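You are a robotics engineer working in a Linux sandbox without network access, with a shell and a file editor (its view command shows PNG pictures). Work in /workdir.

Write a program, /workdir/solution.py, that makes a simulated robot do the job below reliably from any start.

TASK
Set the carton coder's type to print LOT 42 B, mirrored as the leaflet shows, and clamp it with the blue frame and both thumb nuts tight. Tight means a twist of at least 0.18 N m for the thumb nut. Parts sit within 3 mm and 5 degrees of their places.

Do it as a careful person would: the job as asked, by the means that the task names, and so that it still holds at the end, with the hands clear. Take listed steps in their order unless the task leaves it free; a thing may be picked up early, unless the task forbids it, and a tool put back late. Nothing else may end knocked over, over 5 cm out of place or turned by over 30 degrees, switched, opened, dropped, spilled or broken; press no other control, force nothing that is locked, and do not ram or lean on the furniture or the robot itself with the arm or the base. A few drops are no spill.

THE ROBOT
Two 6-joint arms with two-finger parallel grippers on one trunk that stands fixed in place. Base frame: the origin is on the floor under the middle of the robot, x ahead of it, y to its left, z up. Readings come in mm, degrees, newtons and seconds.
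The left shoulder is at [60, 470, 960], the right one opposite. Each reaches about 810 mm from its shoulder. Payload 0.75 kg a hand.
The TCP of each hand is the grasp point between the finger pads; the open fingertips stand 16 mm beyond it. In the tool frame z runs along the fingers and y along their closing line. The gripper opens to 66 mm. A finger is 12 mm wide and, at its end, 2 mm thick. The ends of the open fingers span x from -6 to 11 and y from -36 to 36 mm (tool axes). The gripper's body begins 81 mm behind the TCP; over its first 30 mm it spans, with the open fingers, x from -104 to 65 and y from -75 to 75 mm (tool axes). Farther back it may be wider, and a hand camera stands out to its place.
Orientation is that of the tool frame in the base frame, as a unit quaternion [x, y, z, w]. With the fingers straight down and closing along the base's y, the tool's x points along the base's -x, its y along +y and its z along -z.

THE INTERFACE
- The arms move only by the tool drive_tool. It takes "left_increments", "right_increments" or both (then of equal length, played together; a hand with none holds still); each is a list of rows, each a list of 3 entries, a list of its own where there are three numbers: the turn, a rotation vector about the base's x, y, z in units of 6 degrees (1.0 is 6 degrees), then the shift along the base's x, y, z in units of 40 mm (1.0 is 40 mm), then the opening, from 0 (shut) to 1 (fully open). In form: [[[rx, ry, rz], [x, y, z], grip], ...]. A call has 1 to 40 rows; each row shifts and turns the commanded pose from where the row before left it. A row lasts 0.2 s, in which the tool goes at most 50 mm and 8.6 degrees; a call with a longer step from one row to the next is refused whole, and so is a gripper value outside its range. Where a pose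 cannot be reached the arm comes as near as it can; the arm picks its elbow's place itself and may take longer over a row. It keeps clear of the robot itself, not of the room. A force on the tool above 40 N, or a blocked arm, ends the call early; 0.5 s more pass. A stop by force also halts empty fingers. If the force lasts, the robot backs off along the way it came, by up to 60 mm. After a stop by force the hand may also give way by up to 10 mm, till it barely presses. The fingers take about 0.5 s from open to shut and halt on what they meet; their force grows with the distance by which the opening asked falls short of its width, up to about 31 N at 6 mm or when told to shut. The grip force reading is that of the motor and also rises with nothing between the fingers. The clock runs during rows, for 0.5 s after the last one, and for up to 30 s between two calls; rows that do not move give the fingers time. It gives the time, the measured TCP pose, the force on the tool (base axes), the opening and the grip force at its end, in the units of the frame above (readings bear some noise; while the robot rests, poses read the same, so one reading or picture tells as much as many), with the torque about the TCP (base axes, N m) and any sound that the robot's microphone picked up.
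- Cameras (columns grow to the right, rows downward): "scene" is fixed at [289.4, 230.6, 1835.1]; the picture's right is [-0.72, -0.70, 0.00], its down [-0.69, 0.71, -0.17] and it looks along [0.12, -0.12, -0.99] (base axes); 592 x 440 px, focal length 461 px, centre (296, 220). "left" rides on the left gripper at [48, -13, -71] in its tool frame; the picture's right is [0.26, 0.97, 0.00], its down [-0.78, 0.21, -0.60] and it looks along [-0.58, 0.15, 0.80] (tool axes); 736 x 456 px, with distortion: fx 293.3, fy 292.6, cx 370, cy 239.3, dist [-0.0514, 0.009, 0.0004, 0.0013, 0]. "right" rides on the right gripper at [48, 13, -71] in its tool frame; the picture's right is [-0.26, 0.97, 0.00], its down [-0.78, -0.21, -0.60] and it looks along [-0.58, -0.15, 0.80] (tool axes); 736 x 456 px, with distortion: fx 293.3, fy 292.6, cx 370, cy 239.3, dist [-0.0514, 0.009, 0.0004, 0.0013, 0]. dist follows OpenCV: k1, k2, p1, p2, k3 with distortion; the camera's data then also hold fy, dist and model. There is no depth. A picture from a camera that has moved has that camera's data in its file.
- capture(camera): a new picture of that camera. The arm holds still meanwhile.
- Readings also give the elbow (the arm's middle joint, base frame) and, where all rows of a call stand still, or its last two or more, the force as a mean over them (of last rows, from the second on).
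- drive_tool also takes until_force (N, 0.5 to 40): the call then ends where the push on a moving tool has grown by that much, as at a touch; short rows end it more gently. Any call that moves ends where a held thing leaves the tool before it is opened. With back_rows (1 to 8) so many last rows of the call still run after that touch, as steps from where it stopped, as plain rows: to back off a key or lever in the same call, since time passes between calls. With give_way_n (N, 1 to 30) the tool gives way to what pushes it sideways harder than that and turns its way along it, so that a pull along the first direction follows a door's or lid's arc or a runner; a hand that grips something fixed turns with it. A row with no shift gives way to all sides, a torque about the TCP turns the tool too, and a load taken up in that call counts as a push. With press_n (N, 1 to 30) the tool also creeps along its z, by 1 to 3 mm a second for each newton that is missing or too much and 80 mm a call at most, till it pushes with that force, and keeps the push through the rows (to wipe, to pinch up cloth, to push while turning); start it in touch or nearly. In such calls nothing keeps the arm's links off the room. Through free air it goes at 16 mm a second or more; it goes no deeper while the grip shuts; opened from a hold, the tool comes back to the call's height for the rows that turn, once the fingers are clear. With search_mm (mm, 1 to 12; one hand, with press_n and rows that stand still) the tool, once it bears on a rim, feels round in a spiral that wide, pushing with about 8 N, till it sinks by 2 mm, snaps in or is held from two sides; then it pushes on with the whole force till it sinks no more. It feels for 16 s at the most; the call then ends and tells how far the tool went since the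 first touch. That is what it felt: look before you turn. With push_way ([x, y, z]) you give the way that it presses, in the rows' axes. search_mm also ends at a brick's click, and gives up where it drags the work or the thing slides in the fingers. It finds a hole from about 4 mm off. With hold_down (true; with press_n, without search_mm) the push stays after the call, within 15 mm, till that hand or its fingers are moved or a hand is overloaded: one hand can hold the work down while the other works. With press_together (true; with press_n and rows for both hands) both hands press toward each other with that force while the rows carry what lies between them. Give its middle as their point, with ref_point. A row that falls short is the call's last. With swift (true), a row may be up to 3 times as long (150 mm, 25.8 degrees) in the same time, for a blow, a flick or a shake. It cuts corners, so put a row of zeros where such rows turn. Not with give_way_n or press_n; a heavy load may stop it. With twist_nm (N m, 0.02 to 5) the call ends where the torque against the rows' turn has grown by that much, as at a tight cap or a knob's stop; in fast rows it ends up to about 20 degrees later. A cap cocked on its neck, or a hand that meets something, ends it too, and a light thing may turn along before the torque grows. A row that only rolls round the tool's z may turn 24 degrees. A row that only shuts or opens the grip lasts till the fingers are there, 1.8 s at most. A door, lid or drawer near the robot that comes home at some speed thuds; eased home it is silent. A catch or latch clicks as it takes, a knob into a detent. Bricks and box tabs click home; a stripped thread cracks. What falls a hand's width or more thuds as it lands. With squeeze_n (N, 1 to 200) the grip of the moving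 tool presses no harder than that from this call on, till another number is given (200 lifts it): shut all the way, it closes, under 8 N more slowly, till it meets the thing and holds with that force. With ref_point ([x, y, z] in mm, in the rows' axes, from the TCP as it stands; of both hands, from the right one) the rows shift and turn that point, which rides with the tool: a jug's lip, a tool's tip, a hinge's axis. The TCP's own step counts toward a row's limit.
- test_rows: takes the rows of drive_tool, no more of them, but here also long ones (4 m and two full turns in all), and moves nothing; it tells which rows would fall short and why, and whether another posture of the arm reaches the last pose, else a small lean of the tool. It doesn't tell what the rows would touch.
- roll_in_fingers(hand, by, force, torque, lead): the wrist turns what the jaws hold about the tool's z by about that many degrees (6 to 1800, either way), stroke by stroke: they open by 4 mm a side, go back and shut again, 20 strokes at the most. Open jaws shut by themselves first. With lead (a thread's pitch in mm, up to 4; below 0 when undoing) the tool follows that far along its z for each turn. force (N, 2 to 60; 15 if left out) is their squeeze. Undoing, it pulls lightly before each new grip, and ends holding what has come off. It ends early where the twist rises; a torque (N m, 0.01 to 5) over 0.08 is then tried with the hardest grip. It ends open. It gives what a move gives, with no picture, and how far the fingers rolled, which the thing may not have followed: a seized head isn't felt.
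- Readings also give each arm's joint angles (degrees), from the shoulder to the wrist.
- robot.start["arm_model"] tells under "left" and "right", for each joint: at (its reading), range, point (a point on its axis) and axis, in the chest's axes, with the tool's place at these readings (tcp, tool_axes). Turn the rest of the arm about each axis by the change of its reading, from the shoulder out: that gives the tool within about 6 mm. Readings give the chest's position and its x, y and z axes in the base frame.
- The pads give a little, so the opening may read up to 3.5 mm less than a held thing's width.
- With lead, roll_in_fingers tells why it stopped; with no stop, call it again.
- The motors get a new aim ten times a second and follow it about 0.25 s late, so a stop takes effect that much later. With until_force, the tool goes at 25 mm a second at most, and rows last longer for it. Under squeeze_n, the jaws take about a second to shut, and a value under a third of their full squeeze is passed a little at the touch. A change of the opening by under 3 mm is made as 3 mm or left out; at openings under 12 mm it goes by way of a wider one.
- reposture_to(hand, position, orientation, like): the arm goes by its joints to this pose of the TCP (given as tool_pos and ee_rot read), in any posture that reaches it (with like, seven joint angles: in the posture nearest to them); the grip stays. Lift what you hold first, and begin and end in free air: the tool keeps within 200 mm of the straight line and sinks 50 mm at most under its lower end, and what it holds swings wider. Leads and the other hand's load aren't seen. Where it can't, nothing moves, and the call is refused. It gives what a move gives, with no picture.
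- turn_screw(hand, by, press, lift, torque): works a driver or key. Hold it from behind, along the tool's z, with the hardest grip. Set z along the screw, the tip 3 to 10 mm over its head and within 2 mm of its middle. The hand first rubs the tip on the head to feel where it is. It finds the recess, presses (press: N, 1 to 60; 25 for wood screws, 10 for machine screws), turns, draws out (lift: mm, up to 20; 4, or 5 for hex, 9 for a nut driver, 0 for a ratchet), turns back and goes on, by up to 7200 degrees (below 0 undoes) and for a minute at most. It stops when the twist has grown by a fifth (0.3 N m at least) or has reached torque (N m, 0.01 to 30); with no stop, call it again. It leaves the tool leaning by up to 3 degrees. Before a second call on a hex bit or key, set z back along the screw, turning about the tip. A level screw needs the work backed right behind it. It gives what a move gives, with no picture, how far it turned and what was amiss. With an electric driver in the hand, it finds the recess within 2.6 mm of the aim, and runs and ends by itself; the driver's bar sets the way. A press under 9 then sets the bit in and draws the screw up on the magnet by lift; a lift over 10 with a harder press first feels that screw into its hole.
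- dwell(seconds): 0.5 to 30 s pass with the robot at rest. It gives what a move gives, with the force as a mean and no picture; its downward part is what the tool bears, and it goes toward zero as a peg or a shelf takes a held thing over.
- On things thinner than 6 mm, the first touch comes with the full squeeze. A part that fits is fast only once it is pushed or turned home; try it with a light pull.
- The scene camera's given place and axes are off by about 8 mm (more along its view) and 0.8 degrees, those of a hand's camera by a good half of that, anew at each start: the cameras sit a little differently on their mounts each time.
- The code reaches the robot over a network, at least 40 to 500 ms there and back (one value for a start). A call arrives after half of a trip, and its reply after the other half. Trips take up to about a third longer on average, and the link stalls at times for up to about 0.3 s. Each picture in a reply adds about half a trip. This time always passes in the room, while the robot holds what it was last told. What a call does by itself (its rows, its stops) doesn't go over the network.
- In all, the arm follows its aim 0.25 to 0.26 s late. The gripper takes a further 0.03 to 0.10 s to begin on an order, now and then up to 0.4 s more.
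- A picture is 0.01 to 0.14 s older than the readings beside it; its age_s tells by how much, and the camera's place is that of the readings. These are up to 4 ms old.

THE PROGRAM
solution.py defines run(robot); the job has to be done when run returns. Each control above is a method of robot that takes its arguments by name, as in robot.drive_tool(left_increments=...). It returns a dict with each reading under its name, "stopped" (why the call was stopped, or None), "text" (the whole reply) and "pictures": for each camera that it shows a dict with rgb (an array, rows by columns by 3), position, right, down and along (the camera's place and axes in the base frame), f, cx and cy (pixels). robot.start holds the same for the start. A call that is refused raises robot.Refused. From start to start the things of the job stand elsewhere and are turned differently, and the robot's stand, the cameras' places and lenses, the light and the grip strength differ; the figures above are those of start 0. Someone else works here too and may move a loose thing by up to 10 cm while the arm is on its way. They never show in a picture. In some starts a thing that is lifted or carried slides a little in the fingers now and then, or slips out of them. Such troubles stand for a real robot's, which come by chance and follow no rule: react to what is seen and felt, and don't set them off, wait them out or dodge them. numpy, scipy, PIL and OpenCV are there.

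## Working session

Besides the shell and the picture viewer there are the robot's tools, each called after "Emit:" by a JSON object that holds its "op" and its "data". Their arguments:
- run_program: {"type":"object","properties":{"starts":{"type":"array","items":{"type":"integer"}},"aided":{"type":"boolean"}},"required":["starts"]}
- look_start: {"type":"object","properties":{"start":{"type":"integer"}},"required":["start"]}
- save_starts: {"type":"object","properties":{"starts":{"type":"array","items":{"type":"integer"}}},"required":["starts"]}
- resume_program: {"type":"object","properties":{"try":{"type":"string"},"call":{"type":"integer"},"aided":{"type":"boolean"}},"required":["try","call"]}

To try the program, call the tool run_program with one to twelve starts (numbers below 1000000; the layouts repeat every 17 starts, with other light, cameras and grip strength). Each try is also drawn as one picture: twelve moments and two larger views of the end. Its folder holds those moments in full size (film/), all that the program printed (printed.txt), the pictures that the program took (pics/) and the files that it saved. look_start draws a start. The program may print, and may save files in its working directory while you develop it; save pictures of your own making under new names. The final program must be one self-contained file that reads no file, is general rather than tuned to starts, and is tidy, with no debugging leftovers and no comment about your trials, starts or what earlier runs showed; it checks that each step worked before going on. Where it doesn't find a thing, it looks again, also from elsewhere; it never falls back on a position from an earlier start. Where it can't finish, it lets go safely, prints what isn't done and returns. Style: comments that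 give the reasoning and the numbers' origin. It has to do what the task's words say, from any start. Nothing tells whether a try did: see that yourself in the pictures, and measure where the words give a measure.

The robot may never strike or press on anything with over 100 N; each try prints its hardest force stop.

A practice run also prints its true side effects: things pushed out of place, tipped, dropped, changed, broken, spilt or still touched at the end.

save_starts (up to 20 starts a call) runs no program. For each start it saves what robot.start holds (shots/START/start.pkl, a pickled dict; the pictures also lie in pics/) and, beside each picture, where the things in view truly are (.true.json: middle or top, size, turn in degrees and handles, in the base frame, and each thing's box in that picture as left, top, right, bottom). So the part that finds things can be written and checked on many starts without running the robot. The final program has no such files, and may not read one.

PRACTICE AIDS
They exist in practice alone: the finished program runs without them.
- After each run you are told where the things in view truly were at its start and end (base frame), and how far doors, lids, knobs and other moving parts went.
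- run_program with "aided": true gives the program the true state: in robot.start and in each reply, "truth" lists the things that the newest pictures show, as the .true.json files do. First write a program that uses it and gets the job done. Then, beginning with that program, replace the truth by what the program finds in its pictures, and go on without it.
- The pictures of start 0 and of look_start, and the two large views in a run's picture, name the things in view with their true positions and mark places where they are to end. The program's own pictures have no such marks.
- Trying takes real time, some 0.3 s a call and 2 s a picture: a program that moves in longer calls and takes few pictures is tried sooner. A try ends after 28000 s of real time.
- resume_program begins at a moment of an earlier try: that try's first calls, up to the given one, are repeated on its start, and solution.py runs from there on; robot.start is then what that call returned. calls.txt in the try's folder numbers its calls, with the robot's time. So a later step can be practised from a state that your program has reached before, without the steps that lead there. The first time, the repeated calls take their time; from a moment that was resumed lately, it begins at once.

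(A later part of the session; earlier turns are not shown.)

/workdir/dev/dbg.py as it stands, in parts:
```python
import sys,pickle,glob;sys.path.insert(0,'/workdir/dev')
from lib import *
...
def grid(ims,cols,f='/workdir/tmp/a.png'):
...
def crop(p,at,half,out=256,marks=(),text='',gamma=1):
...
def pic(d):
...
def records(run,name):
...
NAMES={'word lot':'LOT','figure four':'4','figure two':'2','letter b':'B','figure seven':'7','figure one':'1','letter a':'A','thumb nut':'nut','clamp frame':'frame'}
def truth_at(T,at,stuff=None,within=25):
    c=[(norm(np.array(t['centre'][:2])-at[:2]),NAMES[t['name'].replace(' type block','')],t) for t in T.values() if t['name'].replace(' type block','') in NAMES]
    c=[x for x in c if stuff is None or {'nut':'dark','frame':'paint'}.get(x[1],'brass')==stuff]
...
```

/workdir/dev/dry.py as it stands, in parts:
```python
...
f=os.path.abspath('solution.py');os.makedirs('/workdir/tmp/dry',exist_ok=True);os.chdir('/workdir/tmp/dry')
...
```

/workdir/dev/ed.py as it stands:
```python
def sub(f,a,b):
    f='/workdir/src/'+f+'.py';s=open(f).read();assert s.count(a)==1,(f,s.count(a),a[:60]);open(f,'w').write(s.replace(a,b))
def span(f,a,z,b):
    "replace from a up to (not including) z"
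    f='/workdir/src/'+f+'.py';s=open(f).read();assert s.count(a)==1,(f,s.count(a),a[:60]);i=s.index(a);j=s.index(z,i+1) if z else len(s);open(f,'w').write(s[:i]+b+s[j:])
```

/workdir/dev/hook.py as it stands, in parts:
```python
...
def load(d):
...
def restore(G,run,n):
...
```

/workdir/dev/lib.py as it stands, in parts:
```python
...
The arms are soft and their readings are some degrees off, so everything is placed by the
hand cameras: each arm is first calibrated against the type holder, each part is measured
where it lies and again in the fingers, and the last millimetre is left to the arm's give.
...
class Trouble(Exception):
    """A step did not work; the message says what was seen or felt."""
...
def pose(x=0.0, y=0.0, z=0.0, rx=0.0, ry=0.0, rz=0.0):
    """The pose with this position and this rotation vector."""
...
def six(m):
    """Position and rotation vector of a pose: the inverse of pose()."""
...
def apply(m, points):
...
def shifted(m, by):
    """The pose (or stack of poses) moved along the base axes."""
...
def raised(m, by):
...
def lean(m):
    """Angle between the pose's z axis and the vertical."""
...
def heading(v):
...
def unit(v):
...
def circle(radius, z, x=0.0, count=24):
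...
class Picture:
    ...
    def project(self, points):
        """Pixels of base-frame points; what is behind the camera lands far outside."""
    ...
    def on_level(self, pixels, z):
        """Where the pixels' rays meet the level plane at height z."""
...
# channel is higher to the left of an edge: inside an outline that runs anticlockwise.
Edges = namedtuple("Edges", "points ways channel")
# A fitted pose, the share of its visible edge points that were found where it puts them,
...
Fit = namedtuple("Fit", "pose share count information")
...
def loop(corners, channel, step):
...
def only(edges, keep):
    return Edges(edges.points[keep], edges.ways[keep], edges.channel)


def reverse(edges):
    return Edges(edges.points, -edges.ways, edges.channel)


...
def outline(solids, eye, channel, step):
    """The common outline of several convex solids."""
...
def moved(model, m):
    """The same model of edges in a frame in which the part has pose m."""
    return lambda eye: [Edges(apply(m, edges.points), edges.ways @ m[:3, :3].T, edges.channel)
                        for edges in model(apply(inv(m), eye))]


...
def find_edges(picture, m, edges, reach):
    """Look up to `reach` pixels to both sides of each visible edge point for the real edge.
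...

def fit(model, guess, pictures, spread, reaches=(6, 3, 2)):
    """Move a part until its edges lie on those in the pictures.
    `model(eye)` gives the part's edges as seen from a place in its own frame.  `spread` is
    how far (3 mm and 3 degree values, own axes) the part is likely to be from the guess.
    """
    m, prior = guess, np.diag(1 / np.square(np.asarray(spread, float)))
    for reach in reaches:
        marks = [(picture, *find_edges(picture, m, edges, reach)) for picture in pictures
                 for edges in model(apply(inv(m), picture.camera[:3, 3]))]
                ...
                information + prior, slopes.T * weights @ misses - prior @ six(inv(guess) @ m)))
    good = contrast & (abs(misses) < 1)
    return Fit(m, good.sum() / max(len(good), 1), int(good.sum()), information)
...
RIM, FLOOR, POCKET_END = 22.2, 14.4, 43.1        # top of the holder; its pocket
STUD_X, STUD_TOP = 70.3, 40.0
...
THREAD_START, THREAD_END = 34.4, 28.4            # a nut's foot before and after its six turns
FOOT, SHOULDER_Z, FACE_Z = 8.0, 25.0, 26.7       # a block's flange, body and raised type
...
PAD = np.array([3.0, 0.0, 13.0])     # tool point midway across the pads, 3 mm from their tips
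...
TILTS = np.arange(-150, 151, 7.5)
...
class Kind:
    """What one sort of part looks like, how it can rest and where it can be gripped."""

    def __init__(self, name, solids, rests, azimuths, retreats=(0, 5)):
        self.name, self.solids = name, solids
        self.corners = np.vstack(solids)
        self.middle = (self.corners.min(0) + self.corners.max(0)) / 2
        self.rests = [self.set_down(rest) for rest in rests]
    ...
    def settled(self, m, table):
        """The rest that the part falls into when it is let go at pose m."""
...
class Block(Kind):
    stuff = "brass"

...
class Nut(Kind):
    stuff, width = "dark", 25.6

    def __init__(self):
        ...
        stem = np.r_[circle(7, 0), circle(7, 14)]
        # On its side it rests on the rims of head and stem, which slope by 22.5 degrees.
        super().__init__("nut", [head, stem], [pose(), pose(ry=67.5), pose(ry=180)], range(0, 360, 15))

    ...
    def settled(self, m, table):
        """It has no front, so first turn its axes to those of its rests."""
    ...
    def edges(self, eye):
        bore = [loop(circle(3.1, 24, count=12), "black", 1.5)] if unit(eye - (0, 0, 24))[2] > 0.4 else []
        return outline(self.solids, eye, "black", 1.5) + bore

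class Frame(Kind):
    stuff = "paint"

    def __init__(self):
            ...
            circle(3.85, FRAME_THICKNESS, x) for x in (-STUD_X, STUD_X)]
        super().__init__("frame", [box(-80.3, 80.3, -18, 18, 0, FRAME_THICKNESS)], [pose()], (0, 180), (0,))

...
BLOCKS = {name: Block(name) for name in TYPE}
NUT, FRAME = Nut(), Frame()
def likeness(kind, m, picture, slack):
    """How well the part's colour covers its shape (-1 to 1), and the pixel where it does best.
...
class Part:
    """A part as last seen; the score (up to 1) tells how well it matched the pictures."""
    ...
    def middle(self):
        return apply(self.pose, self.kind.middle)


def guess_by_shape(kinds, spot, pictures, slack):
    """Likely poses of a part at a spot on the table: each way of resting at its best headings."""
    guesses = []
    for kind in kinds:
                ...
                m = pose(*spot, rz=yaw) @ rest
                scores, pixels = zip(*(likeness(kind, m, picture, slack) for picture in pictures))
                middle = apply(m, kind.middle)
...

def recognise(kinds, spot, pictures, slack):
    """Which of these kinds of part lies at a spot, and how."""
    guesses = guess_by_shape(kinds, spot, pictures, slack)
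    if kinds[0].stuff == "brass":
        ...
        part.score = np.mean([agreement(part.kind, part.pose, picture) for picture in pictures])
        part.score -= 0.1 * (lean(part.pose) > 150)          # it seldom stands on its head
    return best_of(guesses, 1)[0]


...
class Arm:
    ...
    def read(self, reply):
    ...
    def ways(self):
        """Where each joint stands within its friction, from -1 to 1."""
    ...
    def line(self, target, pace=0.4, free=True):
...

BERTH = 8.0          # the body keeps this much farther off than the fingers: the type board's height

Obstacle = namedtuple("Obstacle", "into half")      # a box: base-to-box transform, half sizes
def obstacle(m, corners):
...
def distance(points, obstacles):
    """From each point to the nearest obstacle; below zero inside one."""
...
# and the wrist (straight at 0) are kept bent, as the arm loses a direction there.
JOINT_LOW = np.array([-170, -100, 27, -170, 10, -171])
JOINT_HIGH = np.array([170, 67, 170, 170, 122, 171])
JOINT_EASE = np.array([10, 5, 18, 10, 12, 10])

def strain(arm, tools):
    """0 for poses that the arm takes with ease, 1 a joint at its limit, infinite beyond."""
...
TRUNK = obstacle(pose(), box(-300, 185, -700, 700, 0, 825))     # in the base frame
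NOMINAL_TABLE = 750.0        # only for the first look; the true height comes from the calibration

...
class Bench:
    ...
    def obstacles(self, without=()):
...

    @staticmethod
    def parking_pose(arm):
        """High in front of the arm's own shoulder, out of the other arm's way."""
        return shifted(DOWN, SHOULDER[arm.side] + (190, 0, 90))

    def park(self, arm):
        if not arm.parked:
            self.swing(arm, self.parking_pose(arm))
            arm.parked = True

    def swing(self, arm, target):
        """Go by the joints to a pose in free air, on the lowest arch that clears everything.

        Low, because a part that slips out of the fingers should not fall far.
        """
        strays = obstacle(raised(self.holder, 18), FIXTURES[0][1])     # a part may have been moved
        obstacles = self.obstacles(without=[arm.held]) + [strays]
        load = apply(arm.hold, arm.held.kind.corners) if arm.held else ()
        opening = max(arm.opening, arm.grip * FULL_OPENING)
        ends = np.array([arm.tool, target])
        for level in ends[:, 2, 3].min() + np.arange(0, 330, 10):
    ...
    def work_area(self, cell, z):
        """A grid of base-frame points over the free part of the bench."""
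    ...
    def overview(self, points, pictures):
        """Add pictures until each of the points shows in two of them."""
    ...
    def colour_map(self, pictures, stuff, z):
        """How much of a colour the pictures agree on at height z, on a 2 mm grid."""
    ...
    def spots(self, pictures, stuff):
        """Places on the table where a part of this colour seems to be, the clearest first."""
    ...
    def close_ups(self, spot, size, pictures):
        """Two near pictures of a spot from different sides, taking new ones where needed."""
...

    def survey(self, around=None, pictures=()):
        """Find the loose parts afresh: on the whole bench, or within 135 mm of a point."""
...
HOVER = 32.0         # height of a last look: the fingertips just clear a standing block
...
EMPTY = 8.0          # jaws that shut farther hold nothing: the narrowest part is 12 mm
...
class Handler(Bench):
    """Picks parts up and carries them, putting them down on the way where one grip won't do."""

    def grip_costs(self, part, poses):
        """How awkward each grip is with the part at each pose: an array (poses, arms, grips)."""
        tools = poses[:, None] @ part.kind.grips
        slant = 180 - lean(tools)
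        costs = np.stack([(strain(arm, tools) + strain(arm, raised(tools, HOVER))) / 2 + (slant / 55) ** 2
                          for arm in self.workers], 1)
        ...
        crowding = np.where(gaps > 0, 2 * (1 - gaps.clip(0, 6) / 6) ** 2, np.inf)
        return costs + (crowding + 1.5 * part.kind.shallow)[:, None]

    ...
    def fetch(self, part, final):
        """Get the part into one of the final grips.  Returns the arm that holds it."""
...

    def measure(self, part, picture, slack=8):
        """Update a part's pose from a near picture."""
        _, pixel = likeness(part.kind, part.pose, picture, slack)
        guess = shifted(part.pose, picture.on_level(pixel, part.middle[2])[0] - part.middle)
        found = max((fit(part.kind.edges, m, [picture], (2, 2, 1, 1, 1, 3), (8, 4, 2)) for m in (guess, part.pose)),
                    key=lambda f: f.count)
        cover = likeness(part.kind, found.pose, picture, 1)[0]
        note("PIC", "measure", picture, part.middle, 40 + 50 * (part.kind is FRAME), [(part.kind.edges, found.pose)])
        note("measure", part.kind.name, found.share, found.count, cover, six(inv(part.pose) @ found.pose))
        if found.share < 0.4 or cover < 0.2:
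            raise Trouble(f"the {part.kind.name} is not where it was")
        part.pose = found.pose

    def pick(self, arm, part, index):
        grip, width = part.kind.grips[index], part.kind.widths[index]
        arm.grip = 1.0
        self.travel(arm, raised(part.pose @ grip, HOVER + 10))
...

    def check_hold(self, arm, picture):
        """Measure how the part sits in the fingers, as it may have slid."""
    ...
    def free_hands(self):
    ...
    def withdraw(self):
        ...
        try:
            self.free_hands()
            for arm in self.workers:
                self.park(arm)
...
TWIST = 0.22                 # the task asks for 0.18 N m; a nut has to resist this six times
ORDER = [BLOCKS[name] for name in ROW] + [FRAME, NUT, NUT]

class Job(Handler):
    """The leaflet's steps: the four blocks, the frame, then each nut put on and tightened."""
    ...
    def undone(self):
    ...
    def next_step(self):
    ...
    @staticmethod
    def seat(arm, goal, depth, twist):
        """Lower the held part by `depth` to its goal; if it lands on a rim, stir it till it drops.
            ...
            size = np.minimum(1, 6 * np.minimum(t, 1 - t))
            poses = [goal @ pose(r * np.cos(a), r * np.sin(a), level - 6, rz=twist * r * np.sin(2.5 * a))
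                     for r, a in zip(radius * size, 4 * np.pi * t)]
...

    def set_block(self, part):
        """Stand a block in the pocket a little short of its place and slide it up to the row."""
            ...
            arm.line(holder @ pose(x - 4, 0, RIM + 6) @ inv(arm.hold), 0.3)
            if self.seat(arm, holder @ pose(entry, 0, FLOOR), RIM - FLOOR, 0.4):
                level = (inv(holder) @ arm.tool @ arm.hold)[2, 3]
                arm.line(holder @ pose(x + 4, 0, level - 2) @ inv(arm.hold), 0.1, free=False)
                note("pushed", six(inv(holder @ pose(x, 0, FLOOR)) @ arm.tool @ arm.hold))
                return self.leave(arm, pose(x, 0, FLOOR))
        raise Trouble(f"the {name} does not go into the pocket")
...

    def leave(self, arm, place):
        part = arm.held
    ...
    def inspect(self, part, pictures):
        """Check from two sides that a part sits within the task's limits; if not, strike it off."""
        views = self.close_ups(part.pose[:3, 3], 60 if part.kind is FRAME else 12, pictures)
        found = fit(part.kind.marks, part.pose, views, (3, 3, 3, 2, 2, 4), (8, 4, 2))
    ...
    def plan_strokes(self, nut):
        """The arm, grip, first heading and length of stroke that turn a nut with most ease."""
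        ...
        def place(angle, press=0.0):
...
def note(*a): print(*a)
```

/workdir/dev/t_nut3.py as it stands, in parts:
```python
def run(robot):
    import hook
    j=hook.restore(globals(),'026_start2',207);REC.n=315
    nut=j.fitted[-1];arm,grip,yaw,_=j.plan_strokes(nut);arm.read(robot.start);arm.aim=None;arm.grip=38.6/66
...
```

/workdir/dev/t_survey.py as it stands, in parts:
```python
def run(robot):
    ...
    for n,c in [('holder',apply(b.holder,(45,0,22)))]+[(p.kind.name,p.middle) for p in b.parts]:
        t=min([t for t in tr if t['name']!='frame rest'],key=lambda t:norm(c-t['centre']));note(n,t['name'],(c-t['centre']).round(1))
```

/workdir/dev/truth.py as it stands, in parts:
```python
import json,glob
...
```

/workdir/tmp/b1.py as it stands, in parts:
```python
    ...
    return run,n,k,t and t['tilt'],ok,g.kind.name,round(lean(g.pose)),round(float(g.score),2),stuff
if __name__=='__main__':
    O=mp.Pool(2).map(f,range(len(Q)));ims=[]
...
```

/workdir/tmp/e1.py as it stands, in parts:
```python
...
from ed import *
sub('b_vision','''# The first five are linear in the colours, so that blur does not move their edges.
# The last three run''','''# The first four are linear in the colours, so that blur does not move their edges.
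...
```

```bash
cd /workdir && cat > tmp/e.py <<'E'
import sys;sys.path.insert(0,'/workdir/dev')
from ed import *
sub('b_vision','reaches=(6, 3, 2)):','reaches, start=None):')
sub('b_vision','''from the guess.
    """
    m, prior = guess, np''','''from the guess.
    The search begins at the guess unless another start is given.
    """
    m, prior = guess if start is None else start, np''')
sub('b_vision','good = contrast & (abs(misses) < 1)','good = contrast & (abs(misses) < np.maximum(1, 0.45 * norm(slopes[:, :3], axis=1)))   # a pixel or 0.45 mm')
sub('c_parts','''slope by 22.5 degrees.
        super().__init__("nut", [head, stem], [pose(), pose(ry=67.5), pose(ry=180)], range(0, 360, 15))''','''slope by 22.5 degrees,
        # or on the knurls alone.
        super().__init__("nut", [head, stem], [pose(ry=a) for a in (0, 67.5, 90, 180)], range(0, 360, 15))''')
sub('c_parts','''def recognise(kinds, spot, pictures, slack):
    """Which of these kinds of part lies at a spot, and how."""''','''def recognise(kinds, spot, pictures, known):
    """Which of these kinds of part lies at a spot, and how; the known parts are not meant."""''')
sub('c_parts','guess_by_shape(kinds, spot, pictures, slack):','guess_by_shape(kinds, spot, pictures):')
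sub('c_parts','= guess_by_shape(kinds, spot, pictures, slack)','= guess_by_shape(kinds, spot, pictures)')
sub('c_parts','likeness(kind, m, picture, slack) for','likeness(kind, m, picture, kind.slack) for')
sub('c_parts','''it seldom stands on its head
''','''it seldom stands on its head
        part.score -= any(other.covers(part.middle) for other in known)
''')
sub('c_parts','''        return apply(self.pose, self.kind.middle)
''','''        return apply(self.pose, self.kind.middle)

    def covers(self, point):
        reach = np.ptp(self.kind.corners, axis=0) / 2 + 2
        return (abs(apply(inv(self.pose), point) - self.kind.middle) < reach).all()
''')
sub('c_parts','''where it can be gripped."""
''','''where it can be gripped.

    Each sort names its colour channel (`stuff`), the radius that a close view has to take
    in (`size`) and how far its middle may lie from that of its patch of colour (`slack`).
    """
''')
sub('c_parts','stuff = "brass"','stuff, size, slack = "brass", 18, 14')
sub('c_parts','stuff, width = "dark", 25.6','stuff, size, slack = "dark", 18, 10\n    width = 25.6')
sub('c_parts','stuff = "paint"','stuff, size, slack = "paint", 60, 25')
span('e_bench','    def survey(',None,'''    def examine(self, kinds, spot, pictures, known):
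        """The part at a spot and the views that show it, or None where no camera gets near."""
        results = []
        for _ in range(2):
            views = self.close_ups(spot, kinds[0].size, pictures)
            if not views:
                break
            part = recognise(kinds, spot, views, known)
            note("spot", spot.round(), part.kind.name, part.score, part.middle, round(lean(part.pose)))
            note("VIEWS", spot, views, kinds[0].stuff, self.holder)
            results.append((part, views))
            if part.score > SURE or part.score < 0.4 and part.kind is NUT:
                break
            # It may have been moved between the pictures, so take two new ones.
            spot, pictures = np.r_[part.middle[:2], spot[2]] if part.score > 0.4 else spot, []
        return max(results, key=lambda result: result[0].score, default=(None, None))

    def survey(self, around=None, pictures=()):
        """Find the loose parts afresh: on the whole bench, or within 135 mm of a point."""
        def inside(points):
            return np.full(np.shape(points)[:-1], True) if around is None else (
                norm((points - around)[..., :2], axis=-1) < 135)

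        def missing(kinds, parts):
            return [kind for kind in kinds if sum(p.kind is kind for p in parts) < 1 + (kind is NUT)]

        pictures = list(pictures)
        points = self.work_area(35, 15).reshape(-1, 3)
        self.overview(points[inside(points) & (distance(points + (0, 0, 40), self.obstacles()) > 0)], pictures)
        known = self.fitted + [part for part in self.parts if not inside(part.middle)]
        for kinds in [FRAME], list(BLOCKS.values()), [NUT]:
            seen = {}
            for spot in self.spots(pictures, kinds[0].stuff):
                others = known + list(seen)
                if not missing(kinds, known + [part for part in seen if part.score > SURE]):
                    break
                if inside(spot) and not any(part.covers(np.r_[spot[:2], part.middle[2]]) for part in others):
                    part, views = self.examine(missing(kinds, self.fitted), spot, pictures, others)
                    # Much else is black, but a doubtful block still counts as an obstacle.
                    if part and part.score > (0.6 if part.kind is NUT else 0.35):
                        seen[part] = views
            # There is one block of each kind, so a lying one is what the standing ones leave over.
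            for part in sorted(seen, key=lambda part: 0.25 * (lean(part.pose) > 40) - part.score):
                left = missing(kinds, known)
                if left:
                    known.append(part if part.kind in left else
                                 recognise(left, np.r_[part.middle[:2], self.table], seen[part], known))
        self.parts = known[len(self.fitted):]
        note("parts", *["%s %.2f %d," % (p.kind.name, p.score, lean(p.pose)) for p in self.parts])
        if around is None:
            bare = self.colour_map(pictures, "bare", 4)[1] > 0.6
            self.room = 2 * cv2.distanceTransform(np.pad(np.uint8(bare), 1), cv2.DIST_L2, 5)[1:-1, 1:-1]
''')
sub('e_bench','NOMINAL_TABLE = 750.0','SURE = 0.7                   # a part that agrees this well with its pictures needs no second look\nNOMINAL_TABLE = 750.0')
sub('g_job','60 if part.kind is FRAME else 12, pictures)','part.kind.size - 6, pictures)')
span('f_hand','    def measure(','    def pick(','''    def measure(self, part, picture, slack=8):
        """Update a part's pose from a near picture, which shows its place better than its lean."""
        _, pixel = likeness(part.kind, part.pose, picture, slack)
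        guess = shifted(part.pose, picture.on_level(pixel, part.middle[2])[0] - part.middle)
        found = max((fit(part.kind.edges, m, [picture], (2, 2, 1, 1, 1, 3), (8, 4, 2)) for m in (guess, part.pose)),
                    key=lambda f: f.count)
        note("PIC", "measure", picture, part.middle, 40 + 50 * (part.kind is FRAME), [(part.kind.edges, found.pose)])
        note("measure", part.kind.name, found.share, found.count, six(inv(part.pose) @ found.pose))
        if found.share < 0.58 or found.count < 25:
            raise Trouble(f"the {part.kind.name} is not where it was")
        part.pose = found.pose
        rest = part.kind.settled(part.pose, self.table)
        if lean(inv(rest) @ part.pose) < 4.5:
            part.pose = shifted(rest, part.middle - apply(rest, part.kind.middle))

''')
span('f_hand','    def check_hold(','    @staticmethod\n    def let_go','''    @staticmethod
    def check_hold(arm, picture):
        """Measure how the part sits in the fingers, as it may have slid.

        The narrow spread lets through only what the picture shows plainly: its shift across
        the view, and not the depth and pitch that a slightly wrong outline would suggest.
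        """
        kind, pads = arm.held.kind, arm.tool @ pose(*PAD)
        local = pose(*-PAD) @ arm.hold
        found = max((fit(moved(kind.edges, local), pads, [picture], (0.2, 0.2, 0.2, 0.2, pitch, 0.2),
                         (10, 5, 3, 2), pads @ pose(0.8 * slide, 0, 0.6 * slide))._replace(information=toll)
                     for slide in (0, -4, 4) for pitch, toll in [(0.2, 0), (2, 0.12)]),
                    key=lambda f: f.share - f.information)
        note("PIC", "hold", picture, pads[:3, 3], 30, [(kind.edges, found.pose @ local), (kind.edges, pads @ local)])
        note("hold", kind.name, found.share, found.count, found.information, six(inv(pads) @ found.pose), arm.opening)
        if arm.opening < EMPTY or found.share < 0.45:
            raise Trouble(f"the {kind.name} is not in the fingers as it was gripped")
        arm.hold = inv(arm.tool) @ found.pose @ local

''')
sub('f_hand','''won't do."""
''','''won't do."""

    def __init__(self, robot):
        super().__init__(robot)
        self.failures = []           # tool poses at which something went wrong
''')
sub('f_hand','''        return costs + (crowding +''','''        for failure in self.failures:        # whatever the cause was, another grip may avoid it
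            near = norm((tools - failure)[..., :2, 3], axis=-1) < 20
            crowding += 1.5 * (near & (norm((tools - failure)[..., :3, :3], axis=(-2, -1)) < 0.5))
        return costs + (crowding +''')
sub('f_hand','(strain(arm, tools) + strain(arm, raised(tools, HOVER))) / 2 +','strain(arm, tools) + strain(arm, raised(tools, HOVER)) +')
sub('g_job','''        self.free_hands()
        if self.focus in''','''        self.failures += [arm.tool for arm in self.workers]
        self.free_hands()
        if self.focus in''')
sub('g_job','''                arm.line(holder @ pose(x + 4, 0, level - 2) @ inv(arm.hold), 0.1, free=False)
                note("pushed", six(inv(holder @ pose(x, 0, FLOOR)) @ arm.tool @ arm.hold))
''','''                for beyond in (4, 8):
                    arm.line(holder @ pose(x + beyond, 0, level - 2) @ inv(arm.hold), 0.1, free=False)
                    note("pushed", six(inv(holder @ pose(x, 0, FLOOR)) @ arm.tool @ arm.hold))
                    if (inv(holder) @ arm.tool @ arm.hold)[0, 3] > x - 1:
                        break
''')
sub('d_arm','[-170, -100, 27, -170, 10, -171]','[-170, -100, 36, -170, 10, -171]')
sub('d_arm','[170, 67, 170, 170, 122, 171]','[170, 66, 170, 170, 122, 171]')
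sub('d_arm','[10, 5, 18, 10, 12, 10]','[10, 5, 14, 10, 12, 10]')
E
python3 tmp/e.py; python3 build.py dev; cat dev/dry.py; cat > tmp/h3.py <<'E'
import sys;sys.path.insert(0,'/workdir/dev')
from dbg import *
import lib,types
N=[];lib.note=lambda *a:N.append(a)
K=dict(BLOCKS,nut=NUT,frame=FRAME);S={}
for run,n,tag,p,M,tool,T in records(sys.argv[1],'near'):
    k=K[M[0][0]];name,t=truth_at(T,apply(M[0][1],k.middle),k.stuff);p=pic(p)
    if tag=='measure':
        hold=None;S.setdefault(('m',k.stuff,name==k.name),[]).append(fit(k.edges,M[0][1],[p],[.5]*6,(2,)).share)
    if tag!='hold' or name!=k.name: continue
    if hold is None: hold=inv(tool)@M[1][1]
    a=types.SimpleNamespace(held=Part(k,None,1),tool=tool,hold=hold,opening=20)
    try: Handler.check_hold(a,p)
    except Trouble: print('T')
    hold=a.hold;_,_,sh,c,toll,d,_=N[-1];S.setdefault(('h',k.stuff),[]).append(sh)
    if toll or norm(d[:3])>2 or abs(d[4])>1.5 or sh<.7: print(run,n,k.name,round(sh,2),toll,d.round(1))
for k,v in S.items(): print(k,len(v),np.percentile(v,[0,5,25,50,100]))
E
python3 tmp/h3.py '026_*'
```

```text
import sys,os,runpy;sys.path.insert(0,'/workdir/dev')
from kin import *
from truth import *
import lib
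class Fake:
    class Refused(Exception):pass
    def __init__(s,n):
        s.start=pickle.load(open(f'/workdir/shots/{n}/start.pkl','rb'));s.start['truth']=things(n);s.M={h:T(DOWN,s.start[h+'_tool_pos']) for h in SH};s.g={h:66 for h in SH}
    def rep(s):
        r=dict(s.start)
        for h,M in s.M.items(): r[h+'_tool_pos']=list(M[:3,3]);r[h+'_ee_rot']=list(Rot.from_matrix(M[:3,:3]).as_quat());r[h+'_grip_width']=s.g[h];r[h+'_joint angles']=np.insert(lib.inverse(h,M)*([-1,1,1,-1,1,-1] if h=='left' else 1),2,0)
        return r
    def drive_tool(s,**k):
        for h in SH:
            rows=k.get(h+'_increments',[]);assert len(rows)<=40 and all(np.linalg.norm(a)*6<=8.6 and np.linalg.norm(b)<=1.25 and 0<=g<=1 for a,b,g in rows)
            for a,b,g in rows: s.M[h]=T(Rot.from_rotvec(np.radians(a)*6).as_matrix()@s.M[h][:3,:3],s.M[h][:3,3]+np.array(b)*40);s.g[h]=66*g
        return s.rep()
    def reposture_to(s,hand,position,orientation,like=None):
        s.M[hand]=T(Rot.from_quat(orientation).as_matrix(),position);return s.rep()
    def __getattr__(s,n): return lambda **k:s.rep()
f=os.path.abspath('solution.py');os.makedirs('/workdir/tmp/dry',exist_ok=True);os.chdir('/workdir/tmp/dry')
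runpy.run_path(f)['run'](Fake(int(sys.argv[1])));print('dry ok')
026_0 228 B 0.69 0 [ 0.1  0.  -0.  -0.   0.   0. ]
026_1 359 nut 0.57 0 [ 0.2  0.1  0.2 -0.  -0.   0. ]
026_1 361 nut 0.7 0 [ 0.1  0.   0.1 -0.  -0.   0. ]
026_1 374 nut 0.63 0 [-0.1 -0.4 -0.1 -0.   0.   0. ]
T
026_10 121 LOT 0.29 0.12 [-0.2 -0.1 -0.1  0.  -7.8  0. ]
T
026_11 229 nut 0.4 0 [ 0.5  0.3  0.2  0.  -0.   0. ]
T
026_11 231 nut 0.32 0 [ 0.4  0.2  0.2  0.  -0.   0. ]
026_2 152 B 0.96 0.12 [ 0.3  0.1  0.2 -0.   1.8  0. ]
026_2 423 nut 0.69 0 [0.2 0.2 0.1 0.  0.  0. ]
026_2 425 nut 0.67 0 [0.  0.1 0.1 0.  0.  0. ]
026_5 138 B 0.6 0.12 [-0.7  0.2 -0.2 -0.  -3.7  0.1]
026_5 140 B 0.68 0 [ 0.3  0.2 -0.   0.   0.   0. ]
026_6 135 2 0.89 0.12 [ 0.2  0.2  0.1 -0.  -2.7  0. ]
026_6 216 nut 0.65 0 [ 0.3  0.1  0.1  0.   0.  -0. ]
026_6 218 nut 0.61 0 [ 0.2  0.   0.1  0.   0.  -0. ]
('m', 'brass', True) 40 [0.31 0.49 0.9  0.95 1.  ]
('h', 'brass') 75 [0.29 0.73 0.88 0.94 1.  ]
('m', 'brass', False) 4 [0.   0.05 0.26 0.35 0.41]
('m', 'paint', True) 18 [0.98 0.99 0.99 1.   1.  ]
('h', 'paint') 11 [0.95 0.96 0.99 1.   1.  ]
('m', 'dark', True) 28 [0.12 0.34 0.59 0.71 0.92]
('h', 'dark') 18 [0.32 0.38 0.63 0.71 0.85]
```

```bash
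cd /workdir && cat > tmp/h4.py <<'E'
import sys;sys.path.insert(0,'/workdir/dev')
from dbg import *
import lib
R=[(run,n,tag,pic(p),M) for run,n,tag,p,M,tool,T in records('026_*','near') if M[0][0]=='nut' and not(run=='026_6' and n>380)]
ims=[crop(p,apply(M[0][1],NUT.middle),24,330,[(NUT.edges,m[1]) for m in M],f'{run} {n} {tag} {fit(NUT.edges,M[0][1],[p],[.1]*6,(2,)).share:.2f}',.6) for run,n,tag,p,M in R if run=='026_11' and n<250 or run=='026_1' and 350<n<360]
grid(ims[:8],4)
def score(x):
    r,z0,z1,rs,zs,c=x;NUT.solids=[np.r_[circle(r-c,z0),circle(r,z0+c),circle(r,z1-c),circle(r-c,z1)],np.r_[circle(rs,zs),circle(rs,z0)]]
    return np.mean([fit(NUT.edges,M[0][1],[p],(.5,.5,.5,1,1,1),(4,2)).share for run,n,tag,p,M in R[::2]])
x=np.array([12.55,14,24,7,0,.01]);b=score(x);print(b)
for it in range(3):
    for i in range(6):
        for d in(.4,-.4):
            y=x.copy();y[i]+=d/(1+it/2);s=score(y)
            if s>b and y[5]>0: x,b=y,s;break
    print(x,b)
E
python3 tmp/h4.py
```

```text
0.7409450333058067
[12.55 14.   24.    6.6   0.4   0.01] 0.7421157660622438
[12.55 14.   24.    6.87  0.13  0.01] 0.7424253832030229
[12.55 14.   24.    6.87  0.33  0.01] 0.7432855488941179
```

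View /workdir/tmp/a.png

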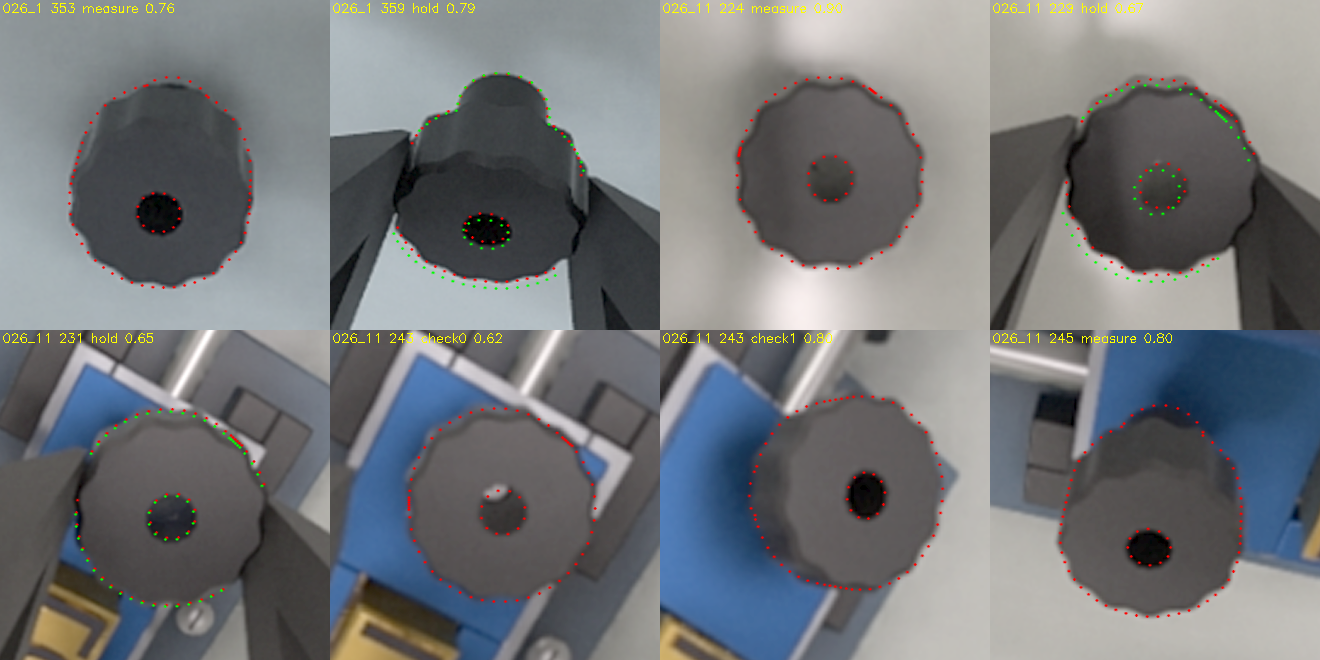

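```bash
cd /workdir && cat > tmp/e.py <<'E'
import sys;sys.path.insert(0,'/workdir/dev')
from ed import *
sub('b_vision','''Edges = namedtuple("Edges", "points ways channel")''','''# The real edge may stray from the model by `rough` mm.
Edges = namedtuple("Edges", "points ways channel rough", defaults=[0.4])''')
sub('b_vision','Edges(edges.points[keep], edges.ways[keep], edges.channel)','edges._replace(points=edges.points[keep], ways=edges.ways[keep])')
sub('b_vision','Edges(edges.points, -edges.ways, edges.channel)','edges._replace(ways=-edges.ways)')
sub('b_vision','Edges(apply(m, edges.points), edges.ways @ m[:3, :3].T, edges.channel)','edges._replace(points=apply(m, edges.points), ways=edges.ways @ m[:3, :3].T)')
span('b_vision','        marks = [(picture,',None,'''        marks = [(picture, edges.rough, *find_edges(picture, m, edges, reach)) for picture in pictures
                 for edges in model(apply(inv(m), picture.camera[:3, 3]))]
        for _ in range(4):
            rows = []
            for picture, rough, points, found, normals, seen in marks:
                pixels = picture.project(apply(m, points + 0.1 * np.eye(4, 3)[:, None]))
                pull = ((pixels[:3] - pixels[3]) * normals).sum(2).T / 0.1       # pixels a mm
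                rows.append((((found - pixels[3]) * normals).sum(1), seen,
                             np.c_[pull, np.radians(np.cross(points, pull))],
                             np.maximum(1, rough * norm(pull, axis=1))))
            misses, contrast, slopes, allowed = map(np.concatenate, zip(*rows))
            weights = contrast / (1 + (misses / np.maximum(reach / 4, allowed / 2)) ** 2)   # strays count little
            information = slopes.T * weights @ slopes
            m = m @ pose(*np.linalg.solve(
                information + prior, slopes.T * weights @ misses - prior @ six(inv(guess) @ m)))
    good = contrast & (abs(misses) < allowed)
    return Fit(m, good.sum() / max(len(good), 1), int(good.sum()), information)
''')
span('c_parts','        bore = [loop(','\n\nclass Frame','''        found = [edges._replace(rough=0.8) for edges in outline(self.solids, eye, "black", 1.5)]
        if 0.4 < unit(eye - (0, 0, 24))[2] < 0.95:       # from straight above, the bore isn't dark
            found.append(loop(circle(3.1, 24, count=12), "black", 1.5))
        return found
''')
span('f_hand','''        The narrow spread lets''','''        note("PIC", "hold"''','''        A shift across the camera's line of sight (28 degrees off the fingers) shows plainly.
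        Depth and pitch do not, so they change only if that makes the fit clearly better.
        """
        def best_fit(depth, pitch):
            return max((fit(moved(kind.edges, local), pads, [picture], (1.5, 0.5, depth, 0.2, pitch, 0.2),
                            (10, 5, 3, 2), pads @ pose(slide)) for slide in (0, -4, 4)), key=lambda f: f.share)

        kind, pads = arm.held.kind, arm.tool @ pose(*PAD, ry=-28)
        local = inv(pads) @ arm.tool @ arm.hold
        found, free = best_fit(0.2, 0.2), best_fit(1, 2)
        note("hold", kind.name, found.share, six(inv(pads) @ found.pose)[[0, 2, 4]], free.share, six(inv(pads) @ free.pose)[[0, 2, 4]])
        if free.share > found.share + 0.12:
            found = free
''')
sub('f_hand','''        note("hold", kind.name, found.share, found.count, found.information, six(inv(pads) @ found.pose), arm.opening)
''','')
E
python3 tmp/e.py; python3 build.py dev; python3 - <<'E'
s=open('/workdir/tmp/h3.py').read()
s=s.replace("_,_,sh,c,toll,d,_=N[-1]","_,_,sh,d,sh2,d2=N[-2]").replace("toll or norm(d[:3])>2 or abs(d[4])>1.5 or sh<.7: print(run,n,k.name,round(sh,2),toll,d.round(1))","sh2>sh+.1 or norm(d)>2 or sh<.7: print(run,n,k.name,round(sh,2),d.round(1),round(sh2,2),d2.round(1))")
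open('/workdir/tmp/h3.py','w').write(s)
E
python3 tmp/h3.py '026_*'
cat > dev/feas.py <<'E'
import sys;sys.path.insert(0,'/workdir/dev')
from dbg import *
from truth import *
import lib,types,hook,multiprocessing as mp
lib.note=lambda *a:0
ROOM=hook.restore(vars(lib),'026_start2',207).room
K=dict(BLOCKS,nut=NUT,frame=FRAME)
def make(s):
    j=Job(types.SimpleNamespace(start=pickle.load(open(f'/workdir/shots/{s}/start.pkl','rb'))));T=things(s)
    h=[t for t in T if t['name']=='type holder'][0];j.holder=pose(*h['centre'][:2],h['centre'][2]-22,rz=h['yaw'])@pose(-45);j.workers=j.arms
    j.room=2*cv2.distanceTransform(np.pad(np.ones(ROOM.shape,np.uint8),1),cv2.DIST_L2,5)[1:-1,1:-1]
    for t in T:
        k=K.get(NAMES.get(t['name'].replace(' type block','')))
        if k: j.parts.append(Part(k,pose(*t['centre'],rz=t['yaw'])@(pose(rx=100) if t['tilt']==100 else pose(ry=90) if t['tilt']==90 else pose())@pose(*-k.middle),1))
        if t['name'] in('type board','frame rest'):
            g=j.work_area(2,4);j.room=np.minimum(j.room,distance(g,[Obstacle(inv(pose(*t['centre'],rz=t['yaw'])),np.array(t['size'])/2)])).astype(np.float32)
    return j
def f(s):
    try: j=make(s)
    except IndexError: return f'{s} no holder'
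    o=[]
    def pick(arm,part,g): arm.held,arm.hold,arm.grip_index=part,inv(part.kind.grips[g]),g;o.append('%s%d%s'%(arm.side[0],TILTS[g%len(TILTS)],'s'*int(part.kind.shallow[g])))
    def put(arm,tool): arm.held.pose=arm.held.kind.settled(tool@arm.hold,j.table);arm.held=None
    class Done(Exception): pass
    def hover(arm,place):
        p=arm.held;arm.held=None;j.parts.remove(p);j.fitted.append(p);place=place.copy();place[2,3]={NUT:34.4,FRAME:22.4}.get(p.kind,14.4);place[0,3]+=4*(p.kind.stuff=='brass');p.pose=j.holder@place
        st=strain(arm,p.pose@inv(arm.hold))
        if st>.3: o.append('!%.1f'%st)
        raise Done
    def tighten(n): a,g,y,l=j.plan_strokes(n);o.append('[%s%d/%d]'%(a.side[0],round(180-lean(g)),l));j.tight+=1
    j.pick,j.put_down,j.hover,j.tighten,j.survey=pick,put,hover,tighten,lambda:0
    while j.undone():
        try: j.next_step()
        except Done: pass
        except Trouble as t: o.append('## '+str(t));break
        o.append(' ')
    return f'{s}: '+''.join(o)
if __name__=='__main__':
    for l in mp.Pool(2).imap(f,[int(a) for a in sys.argv[1:]]): print(l)
E
OMP_NUM_THREADS=1 OPENBLAS_NUM_THREADS=1 python3 dev/feas.py $(seq 0 16) 21 22 25 27 29 30 32 40 44 95 112 116 160
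```

```text
026_0 228 B 0.68 [ 0.2 -0.1  0. ] 0.67 [ 0.2 -0.2  0.2]
T
026_10 121 LOT 0.22 [-2.9 -0.   0.1] 0.34 [-1.6 -0.3 -3.4]
026_2 85 LOT 0.81 [-0.2  0.7  0. ] 0.98 [-0.1  2.5  1.3]
026_5 138 B 0.52 [-1.3  0.  -0.1] 0.74 [-1.3 -0.8 -4.4]
026_5 140 B 0.68 [ 0.8 -0.   0. ] 0.69 [ 0.7 -1.   0.4]
026_6 135 2 0.73 [ 0. -0. -0.] 0.87 [ 0.3 -0.4 -3.8]
('m', 'brass', True) 40 [0.31 0.47 0.9  0.95 1.  ]
('h', 'brass') 75 [0.22 0.7  0.88 0.94 1.  ]
('m', 'brass', False) 4 [0.   0.05 0.25 0.34 0.41]
('m', 'paint', True) 18 [0.98 0.99 0.99 1.   1.  ]
('h', 'paint') 11 [0.97 0.97 1.   1.   1.  ]
('m', 'dark', True) 28 [0.15 0.52 0.71 0.77 1.  ]
('h', 'dark') 18 [0.75 0.77 0.85 0.9  1.  ]
0: l-22r30 r-7l37 l30 l-30 r37 l37 [r22/90] l-15 [l15/60] 
1: r30r-7 r15 l0r15 r37 r7 l0r-30 [r0/180] l22 [r22/60] 
2: l37 r15 l-22 r22 r15 l45 [r0/180] l7 [l15/120] 
3: l0r0 l22r0 l30r0 l-7r0 r0 r37 [r0/180] r7 [r15/90] 
4: l0r-45r7 l0r15 r15 l0r22 r15 r0 [r0/180] r30 [r22/60] 
5: l22 l22 l15 l-67l15 ## no grip brings the frame to its place
6: r-7 l0r15 l67r15 l22 r-15 l37 [r0/180] l7 [l15/90] 
7: l-30r30 r37 l37 l37 r37 r37 [r15/90] l15 [l22/60] 
8: l30 l22 l-15 l15 r15 l37 [r0/180] l-7 [l8/120] 
9: l15r0 l-37 r15 l30 r7 l37 [r0/180] l-15 [l15/90] 
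10: ## no grip brings the LOT to its place
11: l7 l7 l0 l0 l30 l15 [l22/90] l0 [l0/180] 
12: l37 l30 l22 l15 ## no grip brings the frame to its place
13: l45s!1.1 l37!0.5 l37 r0l30 l-52 r30 [r30/60] l15 [l22/90] 
14: l15 l7 l7 l0 r30 l-22 [r15/90] l-7 [l0/180] 
15: l30r7 l0r15 l52s l22 r15 l37 [r0/180] l7 [l15/90] 
16: l22 l15 l0l7 l7 r37 l30 [r15/90] l0 [l0/180] 
21: l30r22 l45 r-30 l30 r22 r7 [r8/90] l-22 [l22/60] 
22: l15 l7 l0 l-67l0 l37 l-22 [l22/60] l0 [l0/180] 
25: l0r30 r0 l22r0 l-15r15 r0 r-37 [r0/180] r-15 [r0/180] 
27: ## no grip brings the LOT to its place
29: l37 r30 l22 l22 r30 r15 [r15/120] l7 [l15/120] 
30: l0r22 l0r7 l0r15 r15 r7 r0 [r0/180] r22 [r22/60] 
32: l22 l15 r90l-52s l7 r-7 l30 [r0/180] l0 [l0/180] 
40: r-30l-30 l-22 l-75l-22 l-15 ## no grip brings the frame to its place
44: r0 l0r7 l30 l22 r7 r0 [r0/180] l7 [l15/90] 
95: l-7r22 l-7r30 l-45!1.1 l-37!0.7 r30 r-15 [r15/90] l15 [l22/90] 
112: ## no grip brings the LOT to its place
116: l-22r0r30 l0r-37 l37 r0l30 r30 r-22 [r15/90] l30 [l22/90] 
160: r-37 r0 r22 l15r0 r0 r0 [r0/180] r0 [r0/180] 
```

```bash
cd /workdir && cat > tmp/e.py <<'E'
import sys;sys.path.insert(0,'/workdir/dev')
from ed import *
span('g_job','    def set_block(','    def leave(','''    def bring(self, part, places, tolls=0):
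        """Fetch a part for the handiest of these places (holder frame): the arm, and which one."""
        costs = self.grip_costs(part, self.holder @ places) + tolls
        arm = self.fetch(part, costs.min(0))
        note("STATE", self, part.kind.name)
        return arm, costs[:, self.workers.index(arm), arm.grip_index].argmin()

    def set_block(self, part):
        """Stand a block in the pocket 4 mm behind the row and slide it up toward the handle.

        Where the arm is short of reach, the block stays at a stop that leaves 23 mm for the
        next one, which then pushes it on.
        """
        half = part.kind.length / 2
        row = [(other, (inv(self.holder) @ other.pose)[0, 3]) for other in self.fitted]
        home = POCKET_END - sum(other.kind.length for other in self.fitted) - half
        touch = min([home] + [x - other.kind.length / 2 - half for other, x in row])
        stops, rolls = np.array([(stop, roll) for stop in (home, min(home, 23 + half - POCKET_END))
                                 for roll in ROLLS]).T
        entries = np.array([pose(min(stop, touch) - 4, 0, FLOOR, rx=roll) for stop, roll in zip(stops, rolls)])
        ends = np.array([pose(stop + 4, 0, FLOOR, rx=roll) for stop, roll in zip(stops, rolls)])
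        tolls = (np.stack([strain(arm, self.holder @ ends[:, None] @ part.kind.grips) for arm in self.workers], 1)
                 + (0.3 * (stops < home) + abs(rolls) / 5)[:, None, None]
                 + np.where(part.kind.widths == 18, 0, np.inf))      # by the flanks: the ends must be free
        arm, choice = self.bring(part, entries, tolls)
        entry, stop = entries[choice], stops[choice]
        snug = entry[0, 3] - half < 1 - POCKET_END       # the last block goes down along its neighbour
        note("entry", entry[0, 3], stop, home, rolls[choice], snug)
        for _ in range(3):
            holder = self.hover(arm, raised(entry, FACE_Z + 6))
            arm.line(holder @ raised(entry, RIM - FLOOR + 6) @ inv(arm.hold), 0.3)
            if self.seat(arm, holder @ entry @ pose(4.5 * snug), RIM - FLOOR, 0.4):
                break
        else:
            raise Trouble(f"the {part.kind.name} does not go into the pocket")
        for beyond in (4, 8):
            level = (inv(holder) @ arm.tool @ arm.hold)[2, 3]
            arm.line(holder @ pose(stop + beyond, 0, level - 2, rx=rolls[choice]) @ inv(arm.hold), 0.1, free=False)
            reached = min((inv(holder) @ arm.tool @ arm.hold)[0, 3], home)
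            note("pushed", six(inv(holder @ pose(stop, 0, FLOOR)) @ arm.tool @ arm.hold))
            if reached > stop - 1:
                break
        front = reached + half
        for other, x in reversed(row):
            other.pose = self.holder @ pose(max(x, front + other.kind.length / 2), 0, FLOOR)
            front += other.kind.length
        self.leave(arm, pose(reached, 0, FLOOR))

    def set_frame(self, part):
        places = np.array([pose(0, 0, FLOOR + FOOT, rz=yaw) @ pose(rx=roll) for yaw in (0, 180) for roll in ROLLS])
        # Raised, because the fingertips are meant to come down on the holder's rim.
        arm, choice = self.bring(part, raised(places, 4), lean(places)[:, None, None] / 5)
        self.slip_over_studs(arm, places[choice])

    def set_nut(self, part):
        x = -STUD_X if self.tight else STUD_X
        places = np.array([pose(x, 0, THREAD_START, rz=yaw) for yaw in range(0, 360, 15)])
        arm, choice = self.bring(part, places)
        self.turned = 0
        self.slip_over_studs(arm, places[choice])

    def slip_over_studs(self, arm, place):
        depth = STUD_TOP - place[2, 3]
        for _ in range(3):
            if self.seat(arm, self.hover(arm, raised(place, depth + 11)) @ place, depth, 0.4):
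                return self.leave(arm, pose(*place[:3, 3], rz=heading(place[:, 0])))
        raise Trouble(f"the {arm.held.kind.name} does not go over the stud")

''')
sub('g_job','''ORDER = [''','''ROLLS = (0, -4, 4)           # blocks and frame have the play to go in leaning: 15 mm more reach
ORDER = [''')
sub('g_job','def seat(arm, goal, depth, twist)','def seat(arm, goal, depth)')
sub('g_job','rz=twist * r','rz=0.4 * r')
sub('g_job','RIM - FLOOR, 0.4)','RIM - FLOOR)')
sub('g_job','depth, 0.4)','depth)')
sub('c_parts','(0, 180), (0,))','(0, 180), (0, 1.2))')
E
python3 tmp/e.py; python3 build.py dev; python3 - <<'E'
s=open('/workdir/dev/feas.py').read()
s=s.replace("""        st=strain(arm,p.pose@inv(arm.hold))
""","""        if lean(place)>1: o.append('R')
        if p.kind.stuff=='brass':
            L=sys._getframe(1).f_locals;x=L['stop'];o.append('<'*int(x<L['home']));place[0,3]=x;p.pose=j.holder@place;front=x+L['half']
            for other,x in reversed(L['row']): other.pose=j.holder@pose(max(x,front+other.kind.length/2),0,FLOOR);front+=other.kind.length
        st=strain(arm,p.pose@inv(arm.hold))
""")
open('/workdir/dev/feas.py','w').write(s)
E
OMP_NUM_THREADS=1 OPENBLAS_NUM_THREADS=1 python3 dev/feas.py $(seq 0 16) 21 22 25 27 29 30 32 40 44 95 112 116 160
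```

```text
0: l-22r30 r-7l37 l30 l-30 r37 l37 [r22/90] l-15 [l15/60] 
1: r30r-7 r15 l0r15 r37 r7 l0r-30 [r0/180] l22 [r22/60] 
2: l30< r22 l-22 r22 r15 l45 [r0/180] l7 [l15/120] 
3: l0r0 l22r0 l30r0 l-7r0 r0 r37 [r0/180] r7 [r15/90] 
4: l0r-45r7 l0r15 r15 l0r22 r15 r0 [r0/180] r30 [r22/60] 
5: l22< l15 l15 l-67l7 r-45R!1.0 l-30 [r22/60] l0 [l0/180] 
6: r7 l0r15 l67r15 l22 r-15 l37 [r0/180] l7 [l15/90] 
7: l-45<!0.3 r37R l37 l37 r37 r37 [r15/90] l15 [l22/60] 
8: l22< l22 l-15 l15 r15 l37 [r0/180] l-7 [l8/120] 
9: l-37< l30< r15 l30 r7 l37 [r0/180] l-15 [l15/90] 
10: r0l-45< l45 l37 l30 ## no grip brings the frame to its place
11: l7 l7 l0 l0 l30 l15 [l22/90] l0 [l0/180] 
12: l30< l30 l22 l22 r-7sl-45s l-37 [r30/60] l-7 [l15/120] 
13: l45< l37< l37 r0l30 l-52 r30 [r30/60] l15 [l22/90] 
14: l15 l7 l7 l0 r30 l-22 [r15/90] l-7 [l0/180] 
15: l22R< l0r22 l52s l22 r15 l37 [r0/180] l7 [l15/90] 
16: l22 l15 l0l15 l7 r37 l30 [r15/90] l0 [l0/180] 
21: l37R< l45 r-30 l30 r22 r7 [r8/90] l-22 [l22/60] 
22: l15 l7 l0 l-67l0 l37 l-22 [l22/60] l0 [l0/180] 
25: l0r30 r0 l22r0 l-15r15 r0 r-37 [r0/180] r-15 [r0/180] 
27: r0R!0.6 r-22r0R!0.6 r-52sr7R!0.5 r7R!0.6 r0R!0.6 r-15 [r15/90] r15 [r15/90] 
29: l30< r37 l22 l22 r30 r15 [r15/120] l7 [l15/120] 
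30: l0r22 l0r7 l0r15 r15 r7 r0 [r0/180] r22 [r22/60] 
32: l22 l15 r90l-52s l7 r-7 l30 [r0/180] l0 [l0/180] 
40: r-30l-22< l-22 l-75l-22 l-15 r-30sl-22s l45 [r22/60] l15 [l8/120] 
44: r-7 l0r7 l30 l22 r7 r0 [r0/180] l7 [l15/90] 
95: l-7r22 l-7r30 l37R l30R r30 r-15 [r15/90] l15 [l22/90] 
112: ## no grip brings the LOT to its place
116: l-15l45< l0l37< l37 r0l30 r30 r-22 [r15/90] l30 [l22/90] 
160: r-37 r0 r22 l15r0 r0 r0 [r0/180] r0 [r0/180] 
```

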